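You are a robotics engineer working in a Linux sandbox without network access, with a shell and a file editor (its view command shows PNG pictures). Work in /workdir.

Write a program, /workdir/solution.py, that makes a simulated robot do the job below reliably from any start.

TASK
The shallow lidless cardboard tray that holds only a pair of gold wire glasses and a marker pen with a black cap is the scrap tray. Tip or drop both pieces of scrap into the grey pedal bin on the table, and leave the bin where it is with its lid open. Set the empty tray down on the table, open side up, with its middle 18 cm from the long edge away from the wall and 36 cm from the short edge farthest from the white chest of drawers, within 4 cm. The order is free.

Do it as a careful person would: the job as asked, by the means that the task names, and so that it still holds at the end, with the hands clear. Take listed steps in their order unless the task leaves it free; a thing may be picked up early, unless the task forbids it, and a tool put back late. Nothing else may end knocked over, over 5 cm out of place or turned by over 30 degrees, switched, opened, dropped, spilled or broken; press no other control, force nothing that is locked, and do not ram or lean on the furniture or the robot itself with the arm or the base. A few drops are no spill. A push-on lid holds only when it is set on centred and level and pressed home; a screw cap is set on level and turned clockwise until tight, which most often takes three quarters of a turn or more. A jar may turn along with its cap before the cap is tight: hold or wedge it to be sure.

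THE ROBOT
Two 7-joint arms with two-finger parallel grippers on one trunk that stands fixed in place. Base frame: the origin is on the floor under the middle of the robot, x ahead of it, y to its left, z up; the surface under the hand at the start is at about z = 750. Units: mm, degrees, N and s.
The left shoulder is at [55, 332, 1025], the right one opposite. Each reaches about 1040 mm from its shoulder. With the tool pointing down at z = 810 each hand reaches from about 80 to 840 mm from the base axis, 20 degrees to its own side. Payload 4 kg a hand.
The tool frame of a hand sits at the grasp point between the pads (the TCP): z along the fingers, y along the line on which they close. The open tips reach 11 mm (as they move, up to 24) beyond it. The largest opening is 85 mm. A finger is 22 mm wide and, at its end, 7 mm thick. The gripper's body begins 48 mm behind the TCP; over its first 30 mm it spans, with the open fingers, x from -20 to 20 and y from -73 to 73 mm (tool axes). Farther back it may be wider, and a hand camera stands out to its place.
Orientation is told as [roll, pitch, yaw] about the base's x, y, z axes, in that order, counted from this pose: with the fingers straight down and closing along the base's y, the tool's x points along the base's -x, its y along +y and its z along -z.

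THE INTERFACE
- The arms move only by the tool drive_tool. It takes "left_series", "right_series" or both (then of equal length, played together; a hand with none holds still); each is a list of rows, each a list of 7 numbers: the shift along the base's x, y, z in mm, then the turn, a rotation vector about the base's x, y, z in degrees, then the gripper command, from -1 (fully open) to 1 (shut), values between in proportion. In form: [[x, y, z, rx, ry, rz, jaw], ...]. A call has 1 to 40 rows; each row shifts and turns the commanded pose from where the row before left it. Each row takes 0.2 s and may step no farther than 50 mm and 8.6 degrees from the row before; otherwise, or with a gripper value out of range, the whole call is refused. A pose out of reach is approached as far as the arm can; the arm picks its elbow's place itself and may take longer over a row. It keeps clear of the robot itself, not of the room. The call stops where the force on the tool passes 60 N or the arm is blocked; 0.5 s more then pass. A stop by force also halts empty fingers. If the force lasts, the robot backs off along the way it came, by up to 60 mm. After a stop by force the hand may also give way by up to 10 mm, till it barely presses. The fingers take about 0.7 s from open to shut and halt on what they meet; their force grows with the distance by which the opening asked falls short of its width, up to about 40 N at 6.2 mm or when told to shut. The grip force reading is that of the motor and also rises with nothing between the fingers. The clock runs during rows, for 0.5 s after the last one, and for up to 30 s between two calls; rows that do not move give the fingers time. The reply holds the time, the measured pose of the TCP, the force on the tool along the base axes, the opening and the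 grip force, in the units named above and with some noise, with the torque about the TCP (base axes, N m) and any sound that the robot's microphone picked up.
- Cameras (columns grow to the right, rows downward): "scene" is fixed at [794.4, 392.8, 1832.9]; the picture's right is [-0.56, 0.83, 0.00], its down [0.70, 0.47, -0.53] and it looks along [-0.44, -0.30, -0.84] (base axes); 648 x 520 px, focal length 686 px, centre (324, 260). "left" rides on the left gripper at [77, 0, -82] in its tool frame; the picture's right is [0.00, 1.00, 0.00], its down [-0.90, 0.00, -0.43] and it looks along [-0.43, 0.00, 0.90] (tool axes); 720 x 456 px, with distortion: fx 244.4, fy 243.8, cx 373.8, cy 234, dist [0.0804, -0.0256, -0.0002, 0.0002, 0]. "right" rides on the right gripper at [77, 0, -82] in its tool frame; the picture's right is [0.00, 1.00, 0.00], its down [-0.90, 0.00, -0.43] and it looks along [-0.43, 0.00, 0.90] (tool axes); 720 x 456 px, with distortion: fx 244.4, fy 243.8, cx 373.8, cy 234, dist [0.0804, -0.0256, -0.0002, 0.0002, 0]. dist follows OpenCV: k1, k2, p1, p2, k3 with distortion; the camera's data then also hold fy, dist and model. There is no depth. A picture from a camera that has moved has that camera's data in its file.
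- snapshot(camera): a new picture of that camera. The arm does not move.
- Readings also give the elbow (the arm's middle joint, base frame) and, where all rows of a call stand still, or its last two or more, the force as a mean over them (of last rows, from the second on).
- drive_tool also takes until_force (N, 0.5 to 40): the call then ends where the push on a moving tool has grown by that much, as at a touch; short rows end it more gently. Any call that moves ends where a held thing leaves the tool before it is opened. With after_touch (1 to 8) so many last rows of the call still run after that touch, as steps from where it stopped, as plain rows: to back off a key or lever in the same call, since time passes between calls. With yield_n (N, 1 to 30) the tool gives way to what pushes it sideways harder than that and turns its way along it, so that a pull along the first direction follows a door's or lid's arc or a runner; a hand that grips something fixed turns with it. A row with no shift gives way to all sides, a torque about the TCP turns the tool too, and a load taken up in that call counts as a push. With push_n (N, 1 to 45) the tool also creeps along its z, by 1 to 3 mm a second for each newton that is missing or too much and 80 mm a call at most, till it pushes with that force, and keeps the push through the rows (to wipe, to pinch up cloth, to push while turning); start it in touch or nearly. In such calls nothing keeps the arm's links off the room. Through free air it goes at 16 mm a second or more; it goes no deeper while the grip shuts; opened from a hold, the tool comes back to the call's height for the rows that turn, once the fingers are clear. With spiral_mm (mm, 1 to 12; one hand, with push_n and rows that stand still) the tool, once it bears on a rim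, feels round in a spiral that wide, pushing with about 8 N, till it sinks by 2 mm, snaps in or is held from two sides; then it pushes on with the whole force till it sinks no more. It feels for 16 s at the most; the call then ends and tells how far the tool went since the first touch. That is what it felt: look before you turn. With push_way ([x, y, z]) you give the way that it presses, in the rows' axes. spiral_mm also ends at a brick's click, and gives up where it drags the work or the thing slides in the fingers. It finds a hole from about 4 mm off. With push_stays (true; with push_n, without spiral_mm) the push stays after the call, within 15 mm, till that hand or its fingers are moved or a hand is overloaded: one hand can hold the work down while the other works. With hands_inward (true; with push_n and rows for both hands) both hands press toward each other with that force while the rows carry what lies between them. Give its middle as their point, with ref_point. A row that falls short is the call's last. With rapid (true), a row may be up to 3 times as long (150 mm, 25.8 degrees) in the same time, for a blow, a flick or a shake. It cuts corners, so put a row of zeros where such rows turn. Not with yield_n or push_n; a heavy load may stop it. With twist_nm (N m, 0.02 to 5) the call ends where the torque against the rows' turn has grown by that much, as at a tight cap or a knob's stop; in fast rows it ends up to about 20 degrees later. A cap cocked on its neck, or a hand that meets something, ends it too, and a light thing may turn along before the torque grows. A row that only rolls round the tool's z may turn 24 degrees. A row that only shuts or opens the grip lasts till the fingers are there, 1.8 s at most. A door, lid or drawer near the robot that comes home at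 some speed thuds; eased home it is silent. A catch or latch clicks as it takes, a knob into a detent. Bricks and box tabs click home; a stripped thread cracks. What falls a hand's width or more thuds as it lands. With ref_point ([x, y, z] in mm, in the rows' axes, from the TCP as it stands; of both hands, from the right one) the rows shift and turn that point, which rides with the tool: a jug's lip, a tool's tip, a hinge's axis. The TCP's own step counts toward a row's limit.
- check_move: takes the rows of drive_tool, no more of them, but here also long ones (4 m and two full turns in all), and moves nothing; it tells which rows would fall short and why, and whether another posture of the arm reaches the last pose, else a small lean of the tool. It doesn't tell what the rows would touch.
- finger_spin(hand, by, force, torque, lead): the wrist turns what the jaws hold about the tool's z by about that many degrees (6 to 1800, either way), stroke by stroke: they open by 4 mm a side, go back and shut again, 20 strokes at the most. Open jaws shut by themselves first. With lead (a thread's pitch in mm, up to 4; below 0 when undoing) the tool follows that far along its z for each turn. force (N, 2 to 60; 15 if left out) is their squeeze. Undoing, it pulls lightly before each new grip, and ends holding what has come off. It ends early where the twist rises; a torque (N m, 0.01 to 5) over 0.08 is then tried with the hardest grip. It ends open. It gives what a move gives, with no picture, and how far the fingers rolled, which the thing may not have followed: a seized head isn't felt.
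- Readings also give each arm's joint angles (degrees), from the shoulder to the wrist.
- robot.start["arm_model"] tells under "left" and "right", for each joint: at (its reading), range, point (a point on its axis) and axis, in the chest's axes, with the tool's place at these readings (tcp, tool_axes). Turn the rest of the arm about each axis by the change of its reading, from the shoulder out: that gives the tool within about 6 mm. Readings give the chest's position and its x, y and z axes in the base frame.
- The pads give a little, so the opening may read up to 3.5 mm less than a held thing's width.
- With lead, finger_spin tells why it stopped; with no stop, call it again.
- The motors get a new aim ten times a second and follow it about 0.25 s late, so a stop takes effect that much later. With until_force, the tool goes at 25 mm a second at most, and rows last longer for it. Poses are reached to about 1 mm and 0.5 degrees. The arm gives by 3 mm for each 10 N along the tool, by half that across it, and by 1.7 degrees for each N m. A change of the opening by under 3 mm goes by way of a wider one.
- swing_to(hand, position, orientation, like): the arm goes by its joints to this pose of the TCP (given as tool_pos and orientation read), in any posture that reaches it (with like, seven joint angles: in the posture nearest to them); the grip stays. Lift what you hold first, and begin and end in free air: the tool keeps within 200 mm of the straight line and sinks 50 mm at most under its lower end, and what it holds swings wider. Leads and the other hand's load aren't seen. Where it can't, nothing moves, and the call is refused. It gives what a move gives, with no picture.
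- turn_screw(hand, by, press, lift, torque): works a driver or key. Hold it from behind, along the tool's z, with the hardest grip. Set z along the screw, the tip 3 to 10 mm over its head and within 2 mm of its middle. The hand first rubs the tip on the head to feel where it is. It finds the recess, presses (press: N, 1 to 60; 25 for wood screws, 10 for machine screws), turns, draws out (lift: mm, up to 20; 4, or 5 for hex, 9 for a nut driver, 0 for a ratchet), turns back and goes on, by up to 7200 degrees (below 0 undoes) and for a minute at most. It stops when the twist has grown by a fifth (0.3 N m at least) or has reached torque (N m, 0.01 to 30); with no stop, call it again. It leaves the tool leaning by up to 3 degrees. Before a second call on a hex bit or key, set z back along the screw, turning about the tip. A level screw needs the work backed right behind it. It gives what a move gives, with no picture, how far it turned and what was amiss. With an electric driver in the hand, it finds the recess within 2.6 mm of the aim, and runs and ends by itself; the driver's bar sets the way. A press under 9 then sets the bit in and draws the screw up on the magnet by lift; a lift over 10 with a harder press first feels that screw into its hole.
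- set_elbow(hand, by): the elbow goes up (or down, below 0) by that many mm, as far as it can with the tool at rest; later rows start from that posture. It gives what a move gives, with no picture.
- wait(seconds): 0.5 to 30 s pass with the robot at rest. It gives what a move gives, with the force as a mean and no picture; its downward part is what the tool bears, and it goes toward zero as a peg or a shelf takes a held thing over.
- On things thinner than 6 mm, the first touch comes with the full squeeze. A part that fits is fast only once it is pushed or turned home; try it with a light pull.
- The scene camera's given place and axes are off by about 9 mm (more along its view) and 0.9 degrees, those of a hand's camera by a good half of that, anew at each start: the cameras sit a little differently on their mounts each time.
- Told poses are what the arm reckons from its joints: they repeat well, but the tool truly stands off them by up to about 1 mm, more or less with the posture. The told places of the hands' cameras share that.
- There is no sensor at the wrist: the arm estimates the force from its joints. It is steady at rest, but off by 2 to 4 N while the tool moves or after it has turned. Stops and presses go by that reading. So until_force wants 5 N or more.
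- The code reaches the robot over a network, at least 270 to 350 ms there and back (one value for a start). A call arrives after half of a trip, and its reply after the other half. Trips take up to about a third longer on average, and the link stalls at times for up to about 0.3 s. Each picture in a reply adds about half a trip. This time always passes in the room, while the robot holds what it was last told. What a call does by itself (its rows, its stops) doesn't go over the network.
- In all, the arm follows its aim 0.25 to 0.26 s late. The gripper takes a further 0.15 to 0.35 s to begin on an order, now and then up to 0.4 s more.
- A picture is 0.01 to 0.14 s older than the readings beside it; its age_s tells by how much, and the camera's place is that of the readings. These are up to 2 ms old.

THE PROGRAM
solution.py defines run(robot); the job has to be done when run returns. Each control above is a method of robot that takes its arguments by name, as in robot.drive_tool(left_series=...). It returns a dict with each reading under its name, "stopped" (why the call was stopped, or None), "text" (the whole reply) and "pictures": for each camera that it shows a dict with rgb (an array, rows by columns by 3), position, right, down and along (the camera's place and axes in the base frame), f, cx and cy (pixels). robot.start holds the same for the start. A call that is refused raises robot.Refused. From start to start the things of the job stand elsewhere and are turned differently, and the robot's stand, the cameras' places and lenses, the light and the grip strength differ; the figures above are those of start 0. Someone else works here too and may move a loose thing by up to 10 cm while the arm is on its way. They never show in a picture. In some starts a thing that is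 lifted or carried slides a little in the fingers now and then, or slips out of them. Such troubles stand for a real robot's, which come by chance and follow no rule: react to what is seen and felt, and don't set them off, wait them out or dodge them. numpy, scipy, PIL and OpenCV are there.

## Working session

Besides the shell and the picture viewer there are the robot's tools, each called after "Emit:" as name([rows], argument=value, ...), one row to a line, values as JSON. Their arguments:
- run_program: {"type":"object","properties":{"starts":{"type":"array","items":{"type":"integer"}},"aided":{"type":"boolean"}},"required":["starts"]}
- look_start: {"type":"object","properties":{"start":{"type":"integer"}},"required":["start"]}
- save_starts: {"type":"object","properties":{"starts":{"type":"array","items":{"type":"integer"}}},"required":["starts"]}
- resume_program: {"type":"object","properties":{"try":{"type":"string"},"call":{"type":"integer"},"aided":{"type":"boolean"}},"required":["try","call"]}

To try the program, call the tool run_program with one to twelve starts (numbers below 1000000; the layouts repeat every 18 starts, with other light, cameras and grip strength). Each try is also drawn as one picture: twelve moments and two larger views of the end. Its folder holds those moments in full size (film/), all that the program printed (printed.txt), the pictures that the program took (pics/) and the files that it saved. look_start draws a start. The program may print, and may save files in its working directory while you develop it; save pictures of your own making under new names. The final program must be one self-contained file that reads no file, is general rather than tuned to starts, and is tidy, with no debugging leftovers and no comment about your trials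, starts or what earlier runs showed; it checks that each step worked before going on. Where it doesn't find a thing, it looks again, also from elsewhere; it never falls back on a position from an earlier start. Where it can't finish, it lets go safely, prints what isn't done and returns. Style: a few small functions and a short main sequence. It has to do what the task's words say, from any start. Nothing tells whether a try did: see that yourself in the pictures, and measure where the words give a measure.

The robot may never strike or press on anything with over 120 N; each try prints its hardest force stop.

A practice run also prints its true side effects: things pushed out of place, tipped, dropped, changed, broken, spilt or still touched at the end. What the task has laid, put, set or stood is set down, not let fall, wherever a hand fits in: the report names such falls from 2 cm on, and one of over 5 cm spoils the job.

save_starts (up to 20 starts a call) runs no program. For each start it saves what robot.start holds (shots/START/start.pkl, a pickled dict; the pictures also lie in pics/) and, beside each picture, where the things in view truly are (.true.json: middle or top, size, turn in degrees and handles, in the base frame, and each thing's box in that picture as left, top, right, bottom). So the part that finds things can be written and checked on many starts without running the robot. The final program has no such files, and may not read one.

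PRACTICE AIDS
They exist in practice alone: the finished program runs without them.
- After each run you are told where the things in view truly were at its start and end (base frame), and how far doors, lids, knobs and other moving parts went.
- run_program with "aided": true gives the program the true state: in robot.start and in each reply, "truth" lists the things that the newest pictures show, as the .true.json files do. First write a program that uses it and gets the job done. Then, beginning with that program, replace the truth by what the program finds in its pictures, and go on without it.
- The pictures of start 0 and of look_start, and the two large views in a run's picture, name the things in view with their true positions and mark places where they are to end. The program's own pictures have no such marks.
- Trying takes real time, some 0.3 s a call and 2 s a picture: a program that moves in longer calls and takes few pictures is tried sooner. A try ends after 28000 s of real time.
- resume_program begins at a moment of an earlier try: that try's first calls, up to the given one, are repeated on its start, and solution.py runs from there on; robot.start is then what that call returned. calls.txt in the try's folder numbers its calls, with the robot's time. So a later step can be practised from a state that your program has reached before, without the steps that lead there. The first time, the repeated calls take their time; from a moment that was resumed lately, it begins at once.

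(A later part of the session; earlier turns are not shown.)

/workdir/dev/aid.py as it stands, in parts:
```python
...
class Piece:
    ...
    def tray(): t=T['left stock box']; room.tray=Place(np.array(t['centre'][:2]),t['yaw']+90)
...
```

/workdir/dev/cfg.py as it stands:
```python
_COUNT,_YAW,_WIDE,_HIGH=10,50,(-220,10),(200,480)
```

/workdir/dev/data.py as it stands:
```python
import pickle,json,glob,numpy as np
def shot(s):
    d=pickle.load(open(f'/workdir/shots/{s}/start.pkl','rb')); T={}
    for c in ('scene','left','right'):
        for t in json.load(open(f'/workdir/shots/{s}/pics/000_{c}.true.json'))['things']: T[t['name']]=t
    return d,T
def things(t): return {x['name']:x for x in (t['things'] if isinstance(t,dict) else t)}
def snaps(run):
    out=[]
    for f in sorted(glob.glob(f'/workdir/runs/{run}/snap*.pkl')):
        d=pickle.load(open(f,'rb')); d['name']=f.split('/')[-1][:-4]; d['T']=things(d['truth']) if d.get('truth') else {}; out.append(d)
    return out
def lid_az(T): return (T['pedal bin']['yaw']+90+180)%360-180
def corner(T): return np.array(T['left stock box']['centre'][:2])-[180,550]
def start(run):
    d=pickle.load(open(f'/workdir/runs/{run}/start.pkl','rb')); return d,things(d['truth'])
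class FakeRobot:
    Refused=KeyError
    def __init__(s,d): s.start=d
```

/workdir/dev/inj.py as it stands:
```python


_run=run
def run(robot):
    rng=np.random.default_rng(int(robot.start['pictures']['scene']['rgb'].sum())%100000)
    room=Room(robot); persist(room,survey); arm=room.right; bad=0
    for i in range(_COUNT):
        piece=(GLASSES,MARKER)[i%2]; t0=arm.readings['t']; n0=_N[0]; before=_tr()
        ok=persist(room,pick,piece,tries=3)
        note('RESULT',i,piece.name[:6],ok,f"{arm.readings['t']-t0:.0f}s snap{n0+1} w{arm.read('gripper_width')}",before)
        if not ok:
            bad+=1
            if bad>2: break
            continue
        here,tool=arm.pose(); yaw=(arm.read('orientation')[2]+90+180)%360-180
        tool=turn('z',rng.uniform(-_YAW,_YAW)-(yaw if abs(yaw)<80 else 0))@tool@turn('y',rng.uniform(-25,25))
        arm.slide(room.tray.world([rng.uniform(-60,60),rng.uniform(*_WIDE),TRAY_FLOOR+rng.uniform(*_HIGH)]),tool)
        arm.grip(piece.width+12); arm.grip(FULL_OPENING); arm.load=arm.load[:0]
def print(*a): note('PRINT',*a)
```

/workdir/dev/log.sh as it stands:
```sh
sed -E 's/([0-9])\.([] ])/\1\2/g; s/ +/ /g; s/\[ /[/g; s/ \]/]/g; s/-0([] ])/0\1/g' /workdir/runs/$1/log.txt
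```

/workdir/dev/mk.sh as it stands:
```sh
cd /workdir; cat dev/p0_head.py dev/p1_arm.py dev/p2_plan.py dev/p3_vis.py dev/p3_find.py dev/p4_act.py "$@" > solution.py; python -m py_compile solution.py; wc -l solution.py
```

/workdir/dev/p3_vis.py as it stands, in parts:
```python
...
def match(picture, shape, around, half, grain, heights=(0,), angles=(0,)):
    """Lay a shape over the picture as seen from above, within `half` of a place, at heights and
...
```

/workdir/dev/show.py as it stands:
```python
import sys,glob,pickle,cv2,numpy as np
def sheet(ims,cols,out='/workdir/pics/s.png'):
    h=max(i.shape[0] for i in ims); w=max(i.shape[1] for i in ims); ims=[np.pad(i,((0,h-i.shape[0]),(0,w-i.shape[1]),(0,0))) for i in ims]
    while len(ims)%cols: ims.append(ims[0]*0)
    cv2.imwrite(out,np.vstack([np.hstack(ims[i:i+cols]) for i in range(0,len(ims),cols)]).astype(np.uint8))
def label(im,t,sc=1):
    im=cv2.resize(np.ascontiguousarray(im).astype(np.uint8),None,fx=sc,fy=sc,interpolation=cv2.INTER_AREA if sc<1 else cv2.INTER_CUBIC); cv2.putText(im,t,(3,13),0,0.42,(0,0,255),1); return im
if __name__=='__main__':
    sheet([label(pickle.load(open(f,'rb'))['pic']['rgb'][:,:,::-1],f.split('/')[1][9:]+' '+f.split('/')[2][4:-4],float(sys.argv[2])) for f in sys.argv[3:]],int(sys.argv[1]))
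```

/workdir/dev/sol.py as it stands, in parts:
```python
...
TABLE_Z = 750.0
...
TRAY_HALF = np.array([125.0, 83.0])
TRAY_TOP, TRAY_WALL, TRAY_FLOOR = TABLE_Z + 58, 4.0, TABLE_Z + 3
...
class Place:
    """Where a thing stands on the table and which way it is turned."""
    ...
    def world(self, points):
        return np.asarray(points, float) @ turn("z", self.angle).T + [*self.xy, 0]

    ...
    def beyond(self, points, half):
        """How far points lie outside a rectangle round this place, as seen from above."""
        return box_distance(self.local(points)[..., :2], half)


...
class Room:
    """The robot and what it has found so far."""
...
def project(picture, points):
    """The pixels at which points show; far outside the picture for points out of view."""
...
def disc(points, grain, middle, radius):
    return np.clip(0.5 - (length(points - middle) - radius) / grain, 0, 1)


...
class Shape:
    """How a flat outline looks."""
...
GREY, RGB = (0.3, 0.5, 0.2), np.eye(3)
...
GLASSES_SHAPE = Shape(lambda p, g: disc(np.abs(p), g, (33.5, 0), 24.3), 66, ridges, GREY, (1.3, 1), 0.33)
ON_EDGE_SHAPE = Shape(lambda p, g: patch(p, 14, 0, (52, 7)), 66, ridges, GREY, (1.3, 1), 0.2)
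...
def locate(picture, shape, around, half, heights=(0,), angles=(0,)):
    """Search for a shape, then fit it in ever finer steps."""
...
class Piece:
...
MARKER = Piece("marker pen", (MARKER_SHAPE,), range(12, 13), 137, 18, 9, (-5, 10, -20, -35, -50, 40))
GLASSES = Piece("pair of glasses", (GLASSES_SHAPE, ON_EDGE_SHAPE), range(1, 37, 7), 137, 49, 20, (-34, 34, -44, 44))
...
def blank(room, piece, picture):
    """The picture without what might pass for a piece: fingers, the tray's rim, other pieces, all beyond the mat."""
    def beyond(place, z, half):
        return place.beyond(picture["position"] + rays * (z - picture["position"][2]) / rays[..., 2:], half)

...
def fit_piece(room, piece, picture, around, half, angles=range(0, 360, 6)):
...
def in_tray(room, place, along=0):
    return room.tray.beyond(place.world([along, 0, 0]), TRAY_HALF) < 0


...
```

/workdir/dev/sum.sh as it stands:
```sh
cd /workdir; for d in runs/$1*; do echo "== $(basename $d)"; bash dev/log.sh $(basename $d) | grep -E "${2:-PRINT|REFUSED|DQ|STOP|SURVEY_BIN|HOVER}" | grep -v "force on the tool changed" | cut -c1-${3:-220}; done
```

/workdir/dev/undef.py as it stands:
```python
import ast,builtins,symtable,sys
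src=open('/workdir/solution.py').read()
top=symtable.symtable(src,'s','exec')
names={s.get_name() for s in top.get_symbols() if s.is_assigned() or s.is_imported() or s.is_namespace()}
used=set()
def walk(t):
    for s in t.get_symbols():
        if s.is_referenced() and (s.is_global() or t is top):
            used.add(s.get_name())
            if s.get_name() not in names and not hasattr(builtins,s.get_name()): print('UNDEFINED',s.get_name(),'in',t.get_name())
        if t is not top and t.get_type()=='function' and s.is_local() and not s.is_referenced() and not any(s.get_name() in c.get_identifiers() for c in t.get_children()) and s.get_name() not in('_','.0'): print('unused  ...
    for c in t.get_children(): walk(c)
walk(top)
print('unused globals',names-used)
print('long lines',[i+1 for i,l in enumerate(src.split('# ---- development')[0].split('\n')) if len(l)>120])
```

```bash
cd /workdir && echo '_COUNT,_YAW,_WIDE,_HIGH=10,50,(-130,30),(70,300)' > dev/cfg.py && bash dev/mk.sh dev/dbg.py dev/inj.py dev/cfg.py && python dev/undef.py | grep -v "unused local"
```

```text
1022 solution.py
unused globals {'_ROOM', '_tm', '_run'}
long lines []
```

Emit:
run_program(starts=[236,240,245,250], aided=true)

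```text
start 236: the program ran to its end; ended at 641 s after 243 calls; force stops 0; side effects: none; picture: runs/017_start236/film.png
truly, at the start (base frame, mm): gold wire glasses middle [617.0, -152.0, 766.0], turned -90.0 degrees; marker pen middle [775.0, -164.0, 762.0], turned -93.0 degrees; left stock box middle [680.0, -150.0, 779.0], turned -90.0 degrees; packing table top [945.0, -50.0, 750.0], turned -90.0 degrees; pedal bin lid middle [589.0, 364.0, 1224.0], turned to 94.0 degrees (shut 0.0, open 94.0); pedal bin middle [608.0, 217.0, 922.0], turned 7.0 degrees
truly, at the end (base frame, mm): gold wire glasses middle [614.0, -330.0, 758.0], turned -124.0 degrees; marker pen middle [692.0, -288.0, 759.0], turned 49.0 degrees; left stock box middle [678.0, -151.0, 779.0], turned -90.0 degrees; packing table top [945.0, -50.0, 750.0], turned -90.0 degrees; pedal bin lid middle [589.0, 364.0, 1224.0], turned to 94.0 degrees (shut 0.0, open 94.0); marker cap middle [731.0, -322.0, 759.0], turned 49.0 degrees; left temple arm middle [603.0, -329.0, 769.0], turned to 85.0 degrees (shut 85.0, open 0.0); right temple arm middle [609.0, -321.0, 764.0], turned to 87.7 degrees (shut 88.0, open 0.0); left temple arm middle [900.0, -209.0, 779.0], turned to -0.0 degrees (shut 85.0, open 0.0); right temple arm middle [998.0, -298.0, 780.0], turned to 0.0 degrees (shut 88.0, open 0.0); clear glasses middle [996.0, -204.0, 775.0], turned 136.0 degrees; pedal middle [627.0, 68.0, 789.0], turned to -0.0 degrees (shut 0.0, open 6.0); cutting mat middle [1009.0, -215.0, 751.0], turned -90.0 degrees; corner tab middle [891.0, 67.0, 804.0], turned to 0.0 degrees (shut 0.0, open 90.0); corner tab middle [891.0, 69.0, 807.0], turned to 5.0 degrees (shut 0.0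, open 90.0); clear plastic bag middle [961.0, -437.0, 753.0], its own corners [[855.0, -402.0, 755.0], [864.0, -493.0, 751.0], [1073.0, -472.0, 751.0], [1064.0, -380.0, 755.0]], 100% lying open
truly, parts that move: pedal bin lid turns from 0 (shut) to 94 (open) degrees: 94 at the start, 94 to 94 on the way, 94 at the end; left temple arm turns from 85 (shut) to 0 (open) degrees: 85 at the start, 85 to 85 on the way, 85 at the end; right temple arm turns from 88 (shut) to 0 (open) degrees: 87.6 at the start, 87.6 to 87.7 on the way, 87.7 at the end; left temple arm turns from 85 (shut) to 0 (open) degrees: -0 at the start, -0 to -0 on the way, -0 at the end; right temple arm turns from 88 (shut) to 0 (open) degrees: 0 at the start, 0 to 0 on the way, 0 at the end; pedal turns from 0 (shut) to 6 (open) degrees: -0 at the start, -0 to -0 on the way, -0 at the end; corner tab turns from 0 (shut) to 90 (open) degrees: 5 at the start, 5 to 5 on the way, 5 at the end; corner tab turns from 0 (shut) to 90 (open) degrees: 0 at the start, 0 to 0 on the way, 0 at the end

start 240: the program ran to its end; ended at 1163 s after 370 calls; force stops 0; side effects: none; picture: runs/017_start240/film.png
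truly, at the start (base frame, mm): gold wire glasses middle [467.0, -102.0, 766.0], turned -90.0 degrees; marker pen middle [625.0, -114.0, 762.0], turned -93.0 degrees; left stock box middle [530.0, -100.0, 779.0], turned -90.0 degrees; packing table top [795.0, 0.0, 750.0], turned -90.0 degrees; pedal bin lid middle [628.0, 284.0, 1224.0], turned to 94.0 degrees (shut 0.0, open 94.0); pedal bin middle [480.0, 282.0, 922.0], turned -89.0 degrees; pedal middle [330.0, 280.0, 789.0], turned to -0.0 degrees (shut 0.0, open 6.0)
truly, at the end (base frame, mm): gold wire glasses middle [551.0, -223.0, 758.0], turned 156.0 degrees; marker pen middle [605.0, -79.0, 762.0], turned -93.0 degrees; left stock box middle [549.0, -86.0, 779.0], turned -91.0 degrees; packing table top [795.0, 0.0, 750.0], turned -90.0 degrees; marker cap middle [584.0, -127.0, 762.0], turned -111.0 degrees; left temple arm middle [550.0, -212.0, 769.0], turned to 85.0 degrees (shut 85.0, open 0.0); right temple arm middle [559.0, -216.0, 764.0], turned to 87.7 degrees (shut 88.0, open 0.0); left temple arm middle [750.0, -159.0, 779.0], turned to -0.0 degrees (shut 85.0, open 0.0); corner tab middle [741.0, 119.0, 807.0], turned to 5.0 degrees (shut 0.0, open 90.0); clear glasses middle [846.0, -154.0, 775.0], turned 136.0 degrees; cutting mat middle [859.0, -165.0, 751.0], turned -90.0 degrees; right temple arm middle [848.0, -248.0, 780.0], turned to 0.0 degrees (shut 88.0, open 0.0); box near end wall middle [746.0, 166.0, 806.0], turned to 3.0 degrees (shut 0.0, open 90.0); box front wall middle [837.0, 104.0, 804.0], turned to 0.0 degrees (shut 0.0, open 90.0); box front wall middle [838.0, 106.0, 806.0], turned to -0.0 degrees (shut 0.0, open 90.0); black lens cloth middle [879.0, -252.0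, 754.0], its own corners [[806.0, -198.0, 752.0], [875.0, -238.0, 753.0], [940.0, -308.0, 769.0], [890.0, -251.0, 753.0]], 73% lying open
truly, parts that move: pedal bin lid turns from 0 (shut) to 94 (open) degrees: 94 at the start, 94 to 94 on the way, 94 at the end; pedal turns from 0 (shut) to 6 (open) degrees: -0 at the start, -0 to 6.5 on the way, -0 at the end; right temple arm turns from 88 (shut) to 0 (open) degrees: 87.6 at the start, 87.6 to 87.7 on the way, 87.7 at the end; left temple arm turns from 85 (shut) to 0 (open) degrees: 85 at the start, 85 to 85 on the way, 85 at the end; left temple arm turns from 85 (shut) to 0 (open) degrees: -0 at the start, -0 to -0 on the way, -0 at the end; right temple arm turns from 88 (shut) to 0 (open) degrees: 87.6 at the start, 87.6 to 87.6 on the way, 87.6 at the end; corner tab turns from 0 (shut) to 90 (open) degrees: 0 at the start, 0 to 0 on the way, 0 at the end; corner tab turns from 0 (shut) to 90 (open) degrees: 5 at the start, 0 to 5 on the way, 5 at the end

start 245: the program ran to its end; ended at 701 s after 262 calls; force stops 0; side effects: none; picture: runs/017_start245/film.png
truly, at the start (base frame, mm): gold wire glasses middle [467.0, -2.0, 766.0], turned -90.0 degrees; marker pen middle [625.0, -14.0, 762.0], turned -93.0 degrees; left stock box middle [530.0, 0.0, 779.0], turned -90.0 degrees; packing table top [795.0, 100.0, 750.0], turned -90.0 degrees; pedal bin lid middle [460.0, 489.0, 1224.0], turned to 94.0 degrees (shut 0.0, open 94.0); pedal bin middle [476.0, 342.0, 922.0], turned 6.0 degrees; pedal middle [493.0, 193.0, 789.0], turned to -0.0 degrees (shut 0.0, open 6.0)
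truly, at the end (base frame, mm): gold wire glasses middle [405.0, -96.0, 758.0], turned -16.0 degrees; marker pen middle [531.0, -17.0, 793.0], turned -91.0 degrees; left stock box middle [536.0, 14.0, 779.0], turned -91.0 degrees; packing table top [795.0, 100.0, 750.0], turned -90.0 degrees; marker cap middle [538.0, 29.0, 770.0], turned -91.0 degrees; left temple arm middle [408.0, -107.0, 769.0], turned to 85.0 degrees (shut 85.0, open 0.0); right temple arm middle [398.0, -104.0, 764.0], turned to 87.7 degrees (shut 88.0, open 0.0); pedal bin lid middle [460.0, 489.0, 1224.0], turned to 94.0 degrees (shut 0.0, open 94.0); pedal middle [493.0, 193.0, 789.0], turned to -0.0 degrees (shut 0.0, open 6.0); left temple arm middle [750.0, -59.0, 779.0], turned to -0.0 degrees (shut 85.0, open 0.0); corner tab middle [741.0, 219.0, 807.0], turned to 5.0 degrees (shut 0.0, open 90.0); clear glasses middle [846.0, -54.0, 775.0], turned 136.0 degrees; right temple arm middle [848.0, -148.0, 780.0], turned to 0.0 degrees (shut 88.0, open 0.0); cutting mat middle [859.0, -65.0, 751.0], turned -90.0 degrees; box near end wall middle [746.0, 266.0, 806.0], turned to 3.0 degrees (shut 0.0, open 90.0); pedal bin middle [476.0, 342.0, 922.0], turned 6.0 degrees
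truly, parts that move: pedal bin lid turns from 0 (shut) to 94 (open) degrees: 94 at the start, 94 to 94 on the way, 94 at the end; pedal turns from 0 (shut) to 6 (open) degrees: -0 at the start, -0 to -0 on the way, -0 at the end; right temple arm turns from 88 (shut) to 0 (open) degrees: 87.6 at the start, 87.5 to 87.7 on the way, 87.7 at the end; left temple arm turns from 85 (shut) to 0 (open) degrees: 85 at the start, 85 to 85 on the way, 85 at the end; right temple arm turns from 88 (shut) to 0 (open) degrees: 87.6 at the start, 87.6 to 87.6 on the way, 87.6 at the end; left temple arm turns from 85 (shut) to 0 (open) degrees: 85 at the start, 85 to 85 on the way, 85 at the end; left temple arm turns from 85 (shut) to 0 (open) degrees: -0 at the start, -0 to -0 on the way, -0 at the end; right temple arm turns from 88 (shut) to 0 (open) degrees: 0 at the start, 0 to 0 on the way, 0 at the end

start 250: the program ran to its end; ended at 1296 s after 391 calls; force stops 0; side effects: none; picture: runs/017_start250/film.png
truly, at the start (base frame, mm): gold wire glasses middle [367.0, -2.0, 766.0], turned -90.0 degrees; bin top [431.0, 344.0, 774.0], turned -20.0 degrees; marker pen middle [525.0, -14.0, 762.0], turned -93.0 degrees; left stock box middle [430.0, 0.0, 779.0], turned -90.0 degrees; packing table top [695.0, 100.0, 750.0], turned -90.0 degrees; pedal bin lid middle [480.0, 483.0, 1224.0], turned to 94.0 degrees (shut 0.0, open 94.0); pedal bin middle [431.0, 344.0, 922.0], turned -20.0 degrees; pedal middle [381.0, 203.0, 789.0], turned to -0.0 degrees (shut 0.0, open 6.0); box near end wall middle [646.0, 266.0, 806.0], turned to 3.0 degrees (shut 0.0, open 90.0); corner tab middle [654.0, 312.0, 805.0], turned to 0.0 degrees (shut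 0.0, open 90.0); box near end wall middle [645.0, 264.0, 803.0], turned to 0.0 degrees (shut 0.0, open 90.0); corner tab middle [641.0, 219.0, 807.0], turned to 5.0 degrees (shut 0.0, open 90.0); lid ear middle [662.0, 357.0, 804.0], turned to 0.0 degrees (shut 0.0, open 90.0); corner tab middle [641.0, 217.0, 804.0], turned to 0.0 degrees (shut 0.0, open 90.0)
truly, at the end (base frame, mm): gold wire glasses middle [503.0, -8.0, 773.0], turned 57.0 degrees; marker pen middle [464.0, 17.0, 762.0], turned 46.0 degrees; left stock box middle [427.0, 2.0, 779.0], turned -90.0 degrees; packing table top [695.0, 100.0, 750.0], turned -90.0 degrees; pedal bin lid middle [480.0, 483.0, 1224.0], turned to 94.0 degrees (shut 0.0, open 94.0); black mailer bag middle [706.0, -503.0, 767.0], its own corners [[560.0, -412.0, 767.0], [543.0, -556.0, 767.0], [860.0, -594.0, 767.0], [878.0, -450.0, 768.0]], 100% lying open; black mailer bag middle [710.0, -503.0, 770.0], its own corners [[568.0, -406.0, 770.0], [544.0, -548.0, 771.0], [859.0, -602.0, 770.0], [884.0, -459.0, 771.0]], 100% lying open; black mailer pile middle [710.0, -445.0, 758.0], turned -97.0 degrees; clear plastic bag middle [713.0, -315.0, 758.0], its own corners [[603.0, -291.0, 759.0], [623.0, -380.0, 762.0], [827.0, -338.0, 753.0], [809.0, -248.0, 759.0]], 100% lying open; clear plastic bag middle [715.0, -313.0, 755.0], its own corners [[604.0, -308.0, 754.0], [638.0, -392.0, 764.0], [832.0, -318.0, 753.0], [800.0, -232.0, 759.0]], 100% lying open; clear plastic bag middle [711.0, -287.0, 753.0], its own corners [[605.0, -252.0, 755.0], [614.0, -343.0, 751.0], [823.0, -322.0, 751.0], [814.0, -230.0, 755.0]], 100% lying open; clear plastic bag middle [750.0, -318.0, 761.0], its own corners [[639.0, -325.0, 761.0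], [682.0, -405.0, 765.0], [867.0, -309.0, 761.0], [825.0, -228.0, 762.0]], 100% lying open
truly, parts that move: pedal bin lid turns from 0 (shut) to 94 (open) degrees: 94 at the start, 94 to 94 on the way, 94 at the end; pedal turns from 0 (shut) to 6 (open) degrees: -0 at the start, -0 to -0 on the way, -0 at the end; box near end wall turns from 0 (shut) to 90 (open) degrees: 3 at the start, 3 to 3 on the way, 3 at the end; corner tab turns from 0 (shut) to 90 (open) degrees: 0 at the start, 0 to 5 on the way, 5 at the end; box near end wall turns from 0 (shut) to 90 (open) degrees: 0 at the start, 0 to 0 on the way, 0 at the end; lid ear turns from 0 (shut) to 90 (open) degrees: 0 at the start, 0 to 0 on the way, 0 at the end; corner tab turns from 0 (shut) to 90 (open) degrees: 0 at the start, 0 to 0 on the way, 0 at the end; right temple arm turns from 88 (shut) to 0 (open) degrees: 87.6 at the start, 87.6 to 87.6 on the way, 87.6 at the end
```

```bash
cd /workdir && bash dev/sum.sh 017 "RESULT|PRINT|FIT table" 170; bash dev/mk.sh
```

```text
== 017_start236
FIT table's corner [492 -297] -0.4 z750 s0.14
FIT table's corner [498 -703] -0.4 z750 s0.65
RESULT 0 pair o True 35s snap13 w47.7 G[617 -152 766 -90 5] M[775 -164 762 -93 90] T[680 -150 779 -90 0]
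RESULT 1 marker True 64s snap15 w17.9 G[693 -158 766 -89 5] M[775 -164 762 -103 90] T[680 -150 779 -90 0]
RESULT 2 pair o True 103s snap19 w47.2 G[604 -170 766 -56 5] M[552 -470 759 154 90] T[680 -150 779 -90 0]
RESULT 3 marker True 55s snap25 w17.9 G[637 -180 766 -45 5] M[552 -470 759 154 90] T[680 -150 779 -90 0]
RESULT 4 pair o True 30s snap31 w49.3 G[645 -170 766 -51 5] M[657 -221 776 -90 87] T[679 -152 779 -90 0]
RESULT 5 marker True 79s snap33 w17.9 G[660 -317 763 -114 5] M[659 -211 762 -91 90] T[679 -152 779 -90 0]
RESULT 6 pair o True 44s snap37 w48.3 G[647 -314 763 -110 5] M[719 -323 769 -161 81] T[679 -151 779 -90 0]
RESULT 7 marker True 32s snap40 w17.9 G[627 -155 761 -163 180] M[734 -313 759 16 90] T[678 -151 779 -90 0]
RESULT 8 pair o True 34s snap43 w49.3 G[627 -155 761 -163 180] M[714 -289 789 90 115] T[678 -151 779 -90 0]
RESULT 9 marker True 36s snap45 w17.9 G[635 -294 780 -120 152] M[700 -293 759 145 90] T[678 -151 779 -90 0]
== 017_start240
FIT table's corner [352 -658] 6.0 z750 s0.54
RESULT 0 pair o True 34s snap12 w47.7 G[467 -102 766 -90 5] M[625 -114 762 -93 90] T[530 -100 779 -90 0]
PRINT pick: the fingers met something on the way down
RESULT 1 marker True 110s snap14 w18.0 G[557 -49 799 -95 46] M[625 -114 762 -102 90] T[530 -100 779 -90 0]
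RESULT 2 pair o True 78s snap20 w47.7 G[504 -50 766 -12 5] M[572 -78 772 155 81] T[530 -98 779 -90 0]
RESULT 3 marker True 158s snap24 w18.0 G[575 -137 768 -28 13] M[581 -107 762 -159 90] T[530 -98 779 -90 0]
PRINT pick: the fingers met something on the way down
RESULT 4 pair o True 195s snap32 w15.2 G[573 -145 773 -23 59] M[519 -141 793 -152 117] T[529 -101 779 -90 0]
RESULT 5 marker True 166s snap44 w18.0 G[510 -48 766 -151 5] M[503 -153 762 -173 90] T[541 -85 779 -91 0]
PRINT pick: the pair of glasses is not in the fingers
PRINT pick: the right arm finds no clear way
PRINT pick: the right arm finds no clear way
RESULT 6 pair o False 181s snap52 w85.2 G[501 -34 766 -170 5] M[548 -71 762 105 90] T[541 -82 779 -91 0]
RESULT 7 marker True 41s snap65 w18.0 G[508 -75 772 -174 48] M[555 -92 762 118 90] T[541 -83 779 -91 0]
RESULT 8 pair o True 48s snap67 w22.0 G[507 -73 773 -153 59] M[591 -116 762 -32 90] T[549 -84 779 -91 0]
RESULT 9 marker True 30s snap70 w18.0 G[551 -223 758 156 180] M[595 -123 762 -26 90] T[549 -85 779 -91 0]
== 017_start245
FIT table's corner [348 -552] -0.4 z750 s0.78
RESULT 0 pair o True 35s snap12 w47.6 G[467 -2 766 -90 5] M[625 -14 762 -93 90] T[530 0 779 -90 0]
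RESULT 1 marker True 67s snap14 w18.0 G[487 -35 791 -58 29] M[625 -14 762 -97 90] T[530 0 779 -90 0]
RESULT 2 pair o True 27s snap18 w49.6 G[487 -34 791 -58 29] M[599 -228 759 -13 90] T[530 0 779 -90 0]
RESULT 3 marker True 40s snap20 w18.0 G[394 -164 763 -58 5] M[599 -228 759 -13 90] T[530 0 779 -90 0]
RESULT 4 pair o True 46s snap24 w48.0 G[394 -164 763 -58 5] M[479 -145 759 -111 90] T[530 0 779 -90 0]
RESULT 5 marker True 36s snap27 w18.0 G[488 -16 766 -59 5] M[479 -145 759 -111 90] T[530 -1 779 -90 0]
RESULT 6 pair o True 74s snap30 w20.4 G[508 -5 773 -45 59] M[524 42 762 -17 90] T[530 -1 779 -90 0]
RESULT 7 marker True 148s snap34 w16.8 G[529 -1 761 -20 180] M[525 43 762 -16 90] T[529 -1 779 -90 0]
PRINT pick: the pair of glasses is not in the fingers
RESULT 8 pair o True 72s snap42 w40.8 G[533 9 761 -20 180] M[551 -147 759 -122 90] T[534 9 779 -91 0]
RESULT 9 marker True 43s snap46 w18.0 G[405 -96 758 -16 180] M[551 -147 759 -122 90] T[536 14 779 -91 0]
== 017_start250
FIT table's corner [242 -550] -0.4 z750 s0.87
RESULT 0 pair o True 36s snap12 w48.5 G[367 -2 766 -90 5] M[525 -14 762 -93 90] T[430 0 779 -90 0]
PRINT pick: the fingers met something on the way down
RESULT 1 marker True 291s snap14 w18.4 G[473 -3 766 -82 5] M[527 -13 762 -107 90] T[430 0 779 -90 0]
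RESULT 2 pair o True 29s snap30 w47.6 G[451 -8 766 -82 5] M[398 -9 762 54 90] T[423 -1 779 -90 0]
PRINT pick: the fingers met something on the way down
PRINT pick: the fingers met something on the way down
PRINT pick: the fingers met something on the way down
RESULT 3 marker False 82s snap32 w34.0 G[399 -11 772 -28 52] M[398 -9 762 141 90] T[423 -1 779 -90 0]
PRINT pick: the fingers met something on the way down
PRINT pick: the right arm finds no clear way
PRINT pick: the right arm finds no clear way
RESULT 4 pair o False 321s snap38 w85.2 G[403 -11 772 -32 52] M[401 -9 762 152 90] T[423 -1 779 -90 0]
RESULT 5 marker True 39s snap62 w18.0 G[403 -10 772 -33 52] M[400 -10 762 151 90] T[423 -1 779 -90 0]
PRINT pick: the fingers met something on the way down
RESULT 6 pair o True 70s snap64 w42.8 G[449 23 787 -4 103] M[454 45 794 -105 58] T[427 2 779 -90 0]
RESULT 7 marker True 36s snap68 w17.7 G[503 -8 773 57 59] M[433 30 790 -96 63] T[427 2 779 -90 0]
PRINT pick: the right arm finds no clear way
PRINT pick: the right arm finds no clear way
PRINT pick: the right arm finds no clear way
RESULT 8 pair o False 296s snap70 w85.2 G[503 -8 773 57 59] M[464 17 762 46 90] T[427 2 779 -90 0]
955 solution.py
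```

```bash
cd /workdir && bash dev/log.sh 017_start240 | awk '/RESULT 5/,/RESULT 6/' | cut -c1-150 | grep -v "^ dr" | tail -42; echo ....; bash dev/log.sh 017_start240 | grep -E "^ (sw|dr)" | sed -E 's/[][]/ /g' | awk '{f=sqrt($11*$11+$12*$12+$13*$13); if (f>9 || $5>90) print $1,$2,$3,"|",$4,$5,$6,"|",$7,$8,$9,"|",$11,$12,$13}' | head -40; ls runs/017_start240 | grep -v snap
```

```text
FIT_PIECE pair o [459 152] 172.5 z793 s0.94
 sw r 922 [466 -299 937] [0 10 -92] F [-2 2 2] w 85.2 
 snap 57 right
FIT_PIECE pair o [340 -207] 90.0 z785 s0.85
 sw r 932 [412 84 903] [-2 31 -97] F [0 1 0] w 85.2 
 snap 58 right
FIT_PIECE pair o [312 296] 94.5 z768 s1.11
FIT pair of glasses [312 296] 94.5 z768 s1.11
 sw r 940 [320 64 912] [4 19 -90] F [-2 2 2] w 85.2 
 sw r 943 [243 129 933] [-2 30 -100] F [-3 0 1] w 85.2 
 sw r 945 [307 204 852] [9 30 -81] F [-3 1 2] w 85.2 
 snap 59 right
FIT_PIECE pair o [296 303] 83.2 z801 s1.19
FIT pair of glasses [296 303] 83.2 z801 s1.19
HOVER open 65.0 [-44 0 180 -30 -8] gap -23.0
PRINT pick: the pair of glasses is not in the fingers
 sw r 963 [283 65 935] [22 27 -76] F [-2 -1 0] w 0.0 
 sw r 966 [382 -30 970] [16 13 -84] F [-2 1 0] w 0.0 
 sw r 968 [503 -139 933] [11 10 -92] F [-2 0 0] w 0.0 
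 snap 60 right
FIT tray [541 -83] -1.1 z808 s0.87
FIT_PIECE marker [550 -94] 207.4 z765 s1.36
FIT_PIECE pair o [486 -98] 0.4 z745 s0.76
 sw r 981 [415 85 904] [0 31 -93] F [-1 1 0] w 85.2 
 snap 61 right
FIT_PIECE pair o [352 271] 96.0 z749 s1.17
FIT pair of glasses [352 271] 96.0 z749 s1.17
PRINT pick: the right arm finds no clear way
 sw r 994 [540 -144 935] [0 11 -91] F [-2 2 0] w 85.2 
 snap 62 right
FIT tray [541 -83] -1.1 z808 s0.88
FIT_PIECE marker [551 -94] 207.4 z765 s1.36
FIT_PIECE pair o [476 -98] 0.4 z744 s0.85
 sw r 1007 [434 -6 935] [0 11 -93] F [-1 0 0] w 85.2 
 snap 63 right
FIT_PIECE pair o [458 149] 171.0 z800 s0.86
 sw r 1018 [412 90 908] [11 27 -77] F [0 1 -1] w 85.2 
 snap 64 right
FIT_PIECE pair o [353 270] 99.0 z752 s1.17
FIT pair of glasses [353 270] 99.0 z752 s1.17
PRINT pick: the right arm finds no clear way
RESULT 6 pair o False 181s snap52 w85.2 G[501 -34 766 -170 5] M[548 -71 762 105 90] T[541 -82 779 -91 0]
....
sw l 43 | 386 569 1334 | 17 -27 -32 | 0 0 2
sw l 50 | 383 596 1324 | 44 23 -115 | 3 1 0
sw l 55 | 335 624 1297 | 11 51 173 | 4 0 1
dr r 246 | 505 -67 796 | -11 0 168 | 2 4 9
dr r 543 | 568 -133 818 | -10 0 -34 | -2 -5 14
dr r 746 | 499 -125 794 | 20 0 180 | 1 -5 12
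sw r 943 | 243 129 933 | -2 30 -100 | -3 0 1
sw r 945 | 307 204 852 | 9 30 -81 | -3 1 2
dr r 948 | 307 204 852 | 9 30 -81 | -3 2 0
dr r 950 | 273 214 851 | 9 30 -92 | -1 1 1
dr r 954 | 289 255 780 | 10 30 -92 | -1 -1 1
dr r 956 | 290 254 780 | 10 30 -92 | -1 2 -1
dr r 959 | 270 205 868 | 10 30 -92 | -2 1 0
dr r 1065 | 567 -149 834 | 0 18 -58 | -4 2 22
calls.txt
film
film.png
log.txt
pics
printed.txt
solution.py
start.pkl
```

```bash
cd /workdir/dev && python - <<'E'
import data,numpy as np
last=None
for d in data.snaps('017_start240'):
    T=d['T']; s=str([ (k,{a:b for a,b in T[k].items() if a not in('name','box','size','handles')}) for k in ('pedal','pedal bin') if k in T])
    if s!=last: print(d['name'],round(d['t']),s[:600])
    last=s
E
```

```text
snap01_right 0 [('pedal', {'centre': [330.0, 280.0, 789.0], 'moves': 'turns', 'axis': [0.01, -1.0, 0.0], 'pivot': [575.0, 283.0, 786.0], 'now': -0.0, 'shut_open': [0.0, 6.0]}), ('pedal bin', {'centre': [480.0, 282.0, 922.0], 'yaw': -89.0, 'tilt': 0, 'foot_top_z': [750.0, 1095.0]})]
snap60_right 970 [('pedal', {'centre': [329.0, 281.0, 789.0], 'moves': 'turns', 'axis': [0.01, -1.0, 0.0], 'pivot': [574.0, 283.0, 786.0], 'now': -0.0, 'shut_open': [0.0, 6.0]}), ('pedal bin', {'centre': [479.0, 282.0, 922.0], 'yaw': -90.0, 'tilt': 0, 'foot_top_z': [750.0, 1095.0]})]
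```

```bash
cd /workdir && python dev/show.py 2 1 runs/017_start240/snap60_right.pkl runs/017_start240/snap61_right.pkl runs/017_start250/snap70_right.pkl runs/017_start250/snap38_right.pkl;  bash dev/log.sh 017_start250 | awk '/RESULT 7/,/RESULT 8/' | cut -c1-150 | grep -E "FIT_PIECE pair|PRINT" | head -14
```

```text
FIT_PIECE pair o [485 1] 58.9 z791 s0.83
FIT_PIECE pair o [481 -15] 56.6 z764 s0.68
FIT_PIECE pair o [482 235] 22.9 z755 s0.89
FIT_PIECE pair o [445 -100] -0.4 z786 s0.71
FIT_PIECE pair o [393 226] 161.6 z791 s0.98
FIT_PIECE pair o [238 -202] 85.9 z742 s0.43
FIT_PIECE pair o [504 444] 143.6 z758 s0.69
FIT_PIECE pair o [531 -419] 85.9 z778 s0.78
PRINT pick: the right arm finds no clear way
FIT_PIECE pair o [481 -8] 58.1 z794 s0.81
FIT_PIECE pair o [543 -475] 88.1 z752 s0.81
FIT_PIECE pair o [239 -212] 91.1 z742 s0.40
FIT_PIECE pair o [464 -48] 43.1 z767 s0.65
FIT_PIECE pair o [485 2] 58.1 z795 s0.83
```

View /workdir/pics/s.png

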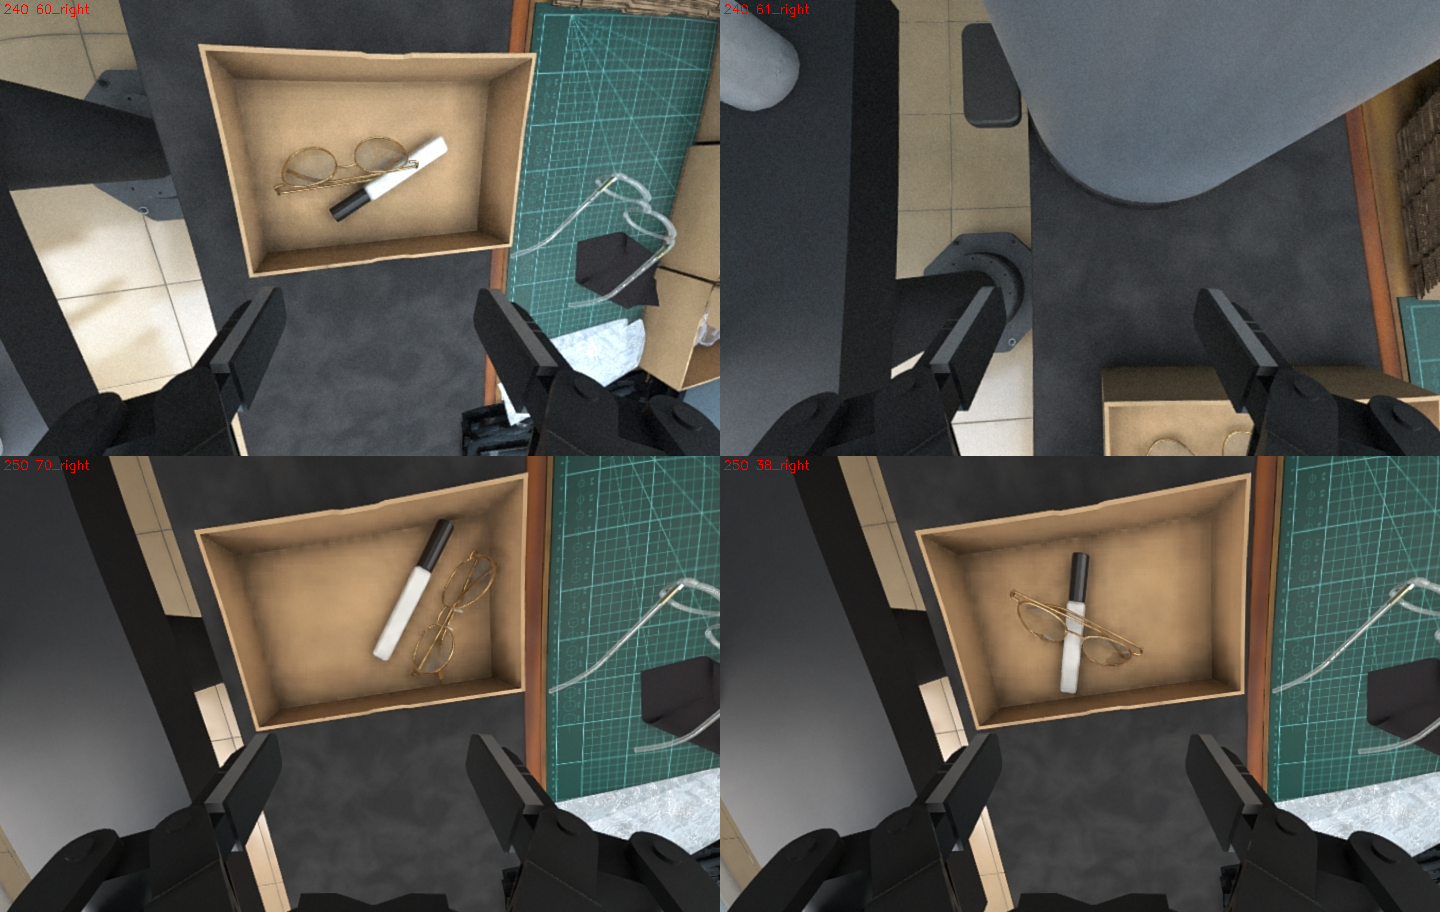

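```bash
cd /workdir/dev && cat > t_gl.py <<'E'
import glob,pickle,numpy as np,sys,re
import data
S=[]
for f in sorted(glob.glob('/workdir/runs/*/log.txt')):
    run=f.split('/')[-2]
    if int(run[:3])<9: continue
    last=None; prev=''
    for l in open(f):
        m=re.match(r' snap (\d+) right',l)
        if m: last=int(m.group(1)); kind='other'
        if l.startswith('FIT tray'): kind='tray'
        if l.startswith("FIT_PIECE pair"): S.append([run,last,kind])
        if l.startswith('HOVER') and S and S[-1][1]==last: S[-1][2]='hover'
out=[]
for run,i,kind in S:
    try: d=pickle.load(open(f'/workdir/runs/{run}/snap{i:02d}_right.pkl','rb'))
    except FileNotFoundError: continue
    T=data.things(d['truth'])
    if 'gold wire glasses' not in T: continue
    out.append((run,i,kind,T['gold wire glasses']['centre'],T['gold wire glasses']['tilt']))
pickle.dump(out,open('/tmp/gl.pkl','wb'))
import collections
print(collections.Counter((k,'flat' if min(t,180-t)<25 else 'tilt') for _,_,k,c,t in out))
E
python t_gl.py; cat t_edge.py | head -40
```

```text
Counter({('tray', 'flat'): 190, ('tray', 'tilt'): 67, ('other', 'tilt'): 62, ('hover', 'flat'): 60, ('hover', 'tilt'): 24, ('other', 'flat'): 7})
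import sys,glob; sys.path.insert(0,'/workdir/dev')
from sol import *; from data import *; from show import *
ims=[]
for a in sys.argv[1:]:
    run=a[:4]+'start'+a[4:].split('/')[0]; k=int(a.split('/')[1])
    d,T=start(run); room=Room(FakeRobot(d)); room.table=Place(corner(T),0)
    s=snaps(run)[k-1]; p=s['pic']; t=s['T']['left stock box']; room.tray=Place(np.array(t['centre'][:2]),t['yaw']+90)
    spot=p['position'][:2]; around,half=(room.tray,TRAY_HALF) if length(spot-room.tray.xy)<50 else (Place(spot,0),(160,100))
    room.in_tray={}; room.in_tray[MARKER]=fit_piece(room,MARKER,p,around,half)
    b=blank(room,GLASSES,p); f=locate(b,ON_EDGE_SHAPE,replace(around,z=TRAY_FLOOR),half,GLASSES.heights,range(0,180,6))
    pts=around.world(grid((170,120),1))+f.z*UP; im=np.nan_to_num(sample(b,b['rgb'],pts))[:,:,::-1].astype(np.uint8).copy()
    u,v=(around.local(f.world([(-58,0,0),(58,0,0)]))[:,:2]+[170,120]).astype(int); cv2.circle(im,u,3,(255,0,0),-1); cv2.circle(im,v,3,(255,0,0),-1)
    r=np.abs(ON_EDGE_SHAPE.feature(sample(b,tone(b,ON_EDGE_SHAPE.colour),pts)))
    ims+=[label(im,f'{a} {f.score:.2f}',.85),label(np.dstack([255*r]*3),'',.85)]
sheet(ims,4)
```

```bash
cd /workdir/dev && cat > t_gl2.py <<'E'
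import sys,pickle
from sol import *; from data import *
L=pickle.load(open('/tmp/gl.pkl','rb'))
L=[x for x in L if x[2]!='hover' and not (x[2]=='tray' and x[4]==5 and x[0][:3] in('015','016') and x[1]%3)]
part=int(sys.argv[1]); L=L[part::2]
TILT=Shape(lambda p, g: disc(np.abs(p)/(1,0.7), g, (33.5, 0), 24.3), 66, ridges, GREY, (1.3, 1), 0.33)
out=[]; cur=None
for run,i,kind,c,tilt in L:
    if run!=cur:
        d,T=start(run); room=Room(FakeRobot(d)); room.table=Place(corner(T),0); cur=run
    s=pickle.load(open(f'/workdir/runs/{run}/snap{i:02d}_right.pkl','rb')); p=s['pic']; TT=things(s['truth']); t=TT['left stock box']
    room.tray=Place(np.array(t['centre'][:2]),t['yaw']+90); room.in_tray={}
    if kind=='tray':
        around,half=room.tray,TRAY_HALF; room.in_tray[MARKER]=fit_piece(room,MARKER,p,around,half)
    else:
        ray=np.array(p['along'])*np.cos(np.radians(14.5))-np.array(p['down'])*np.sin(np.radians(14.5))
        around,half=Place((p['position']+ray*(TABLE_Z-p['position'][2])/ray[2])[:2],0),(160,100)
    b=blank(room,GLASSES,p)
    fits=[locate(b,sh,replace(around,z=TRAY_FLOOR),half,GLASSES.heights,range(0,180,6)) for sh in (GLASSES_SHAPE,TILT,ON_EDGE_SHAPE)]
    out.append(dict(run=run,i=i,kind=kind,c=c,tilt=tilt,yaw=TT['gold wire glasses']['yaw'],there=around.beyond(c,half)<5,intray=room.tray.beyond(c,TRAY_HALF)<0,fits=[(f.xy,f.angle,f.z,f.score) for f in fits],bin=TT.get('pedal bin',{}).get('centre'),corner=room.table.xy))
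pickle.dump(out,open(f'/tmp/gl{part}.pkl','wb'))
E
(python t_gl2.py 0 & python t_gl2.py 1; wait) 2>&1 | tail -5
cat > t_gl3.py <<'E'
import pickle,numpy as np
np.set_printoptions(precision=2,suppress=True,linewidth=220)
R=pickle.load(open('/tmp/gl0.pkl','rb'))+pickle.load(open('/tmp/gl1.pkl','rb'))
def ok(r,f): return np.linalg.norm(f[0]-r['c'][:2])<28 and abs((f[1]-r['yaw']+90)%180-90)<20
for kind in('tray','other'):
  for k,name in enumerate(('flat','ellipse','edge')):
    for cls in ('flat','tilt'):
        X=[r for r in R if r['kind']==kind and r['there'] and (min(r['tilt'],180-r['tilt'])<25)==(cls=='flat')]
        g=np.sort([r['fits'][k][3] for r in X if ok(r,r['fits'][k])])
        print(kind,name,'truth',cls,len(g),'/',len(X),np.percentile(g,[0,10,25,50,75]) if len(g) else '')
    print('   false',np.sort([r['fits'][k][3] for r in R if r['kind']==kind and np.linalg.norm(r['fits'][k][0]-r['c'][:2])>75])[-8:])
E
python t_gl3.py
```

```text
tray flat truth flat 66 / 66 [1.01 1.24 1.35 1.49 1.59]
tray flat truth tilt 34 / 55 [0.38 0.46 0.48 0.58 0.71]
   false [0.37 0.39 0.39 0.4  0.4  0.41 0.45 0.45]
tray ellipse truth flat 61 / 66 [0.84 0.92 1.   1.06 1.14]
tray ellipse truth tilt 44 / 55 [0.42 0.54 0.71 0.83 0.99]
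   false [0.45 0.46 0.47 0.5  0.5  0.51 0.57 0.57]
tray edge truth flat 57 / 66 [0.48 0.64 0.69 0.78 0.92]
tray edge truth tilt 45 / 55 [0.7  0.81 0.89 0.98 1.18]
   false [0.67 0.67 0.68 0.7  0.71 0.73 0.74 0.76]
other flat truth flat 6 / 6 [1.52 1.67 1.81 1.89 1.99]
other flat truth tilt 6 / 13 [0.65 0.66 0.66 0.67 0.69]
   false [0.73 0.73 0.74 0.75 0.75 0.76 0.76 0.77]
other ellipse truth flat 6 / 6 [1.13 1.19 1.25 1.29 1.3 ]
other ellipse truth tilt 11 / 13 [0.52 0.64 0.72 0.83 0.92]
   false [0.69 0.69 0.7  0.7  0.71 0.71 0.72 0.78]
other edge truth flat 1 / 6 [1.09 1.09 1.09 1.09 1.09]
other edge truth tilt 3 / 13 [0.98 0.98 0.99 1.   1.03]
   false [1.11 1.19 1.47 1.48 1.54 1.54 1.55 1.66]
```

```bash
cd /workdir/dev && cat > t_gl4.py <<'E'
from t_gl3 import R,ok
from sol import *; from show import *
F=sorted([r for r in R if r['kind']=='other' and np.linalg.norm(r['fits'][2][0]-r['c'][:2])>75],key=lambda r:-r['fits'][2][3])
print('true tilt on mat',[(r['run'],r['i'],r['tilt'],[round(f[3],2) for f in r['fits']]) for r in R if r['kind']=='other' and r['there'] and not r['intray']])
ims=[]
for r in F[:24:2]:
    p=pickle.load(open(f"/workdir/runs/{r['run']}/snap{r['i']:02d}_right.pkl",'rb'))['pic']; f=Place(*r['fits'][2])
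    im=p['rgb'][:,:,::-1].copy()
    for u in project(p,f.world([(-58,0,f.z),(58,0,f.z)])).astype(int): cv2.circle(im,u,6,(0,0,255),-1)
    ims.append(label(im,f"{r['run'][9:]} {r['i']} {f.score:.2f}",.45))
sheet(ims,4)
E
python t_gl4.py | tail -1
```

```text
true tilt on mat [('014_start126', 34, 180, [1.96, 1.3, 1.09]), ('014_start144', 33, 180, [2.01, 1.28, 1.54]), ('014_start144', 36, 180, [2.0, 1.37, 1.55]), ('017_start245', 25, 5, [1.52, 1.3, 1.81]), ('014_start144', 42, 5, [1.82, 1.24, 1.54]), ('017_start236', 38, 5, [1.81, 1.13, 1.47])]
```

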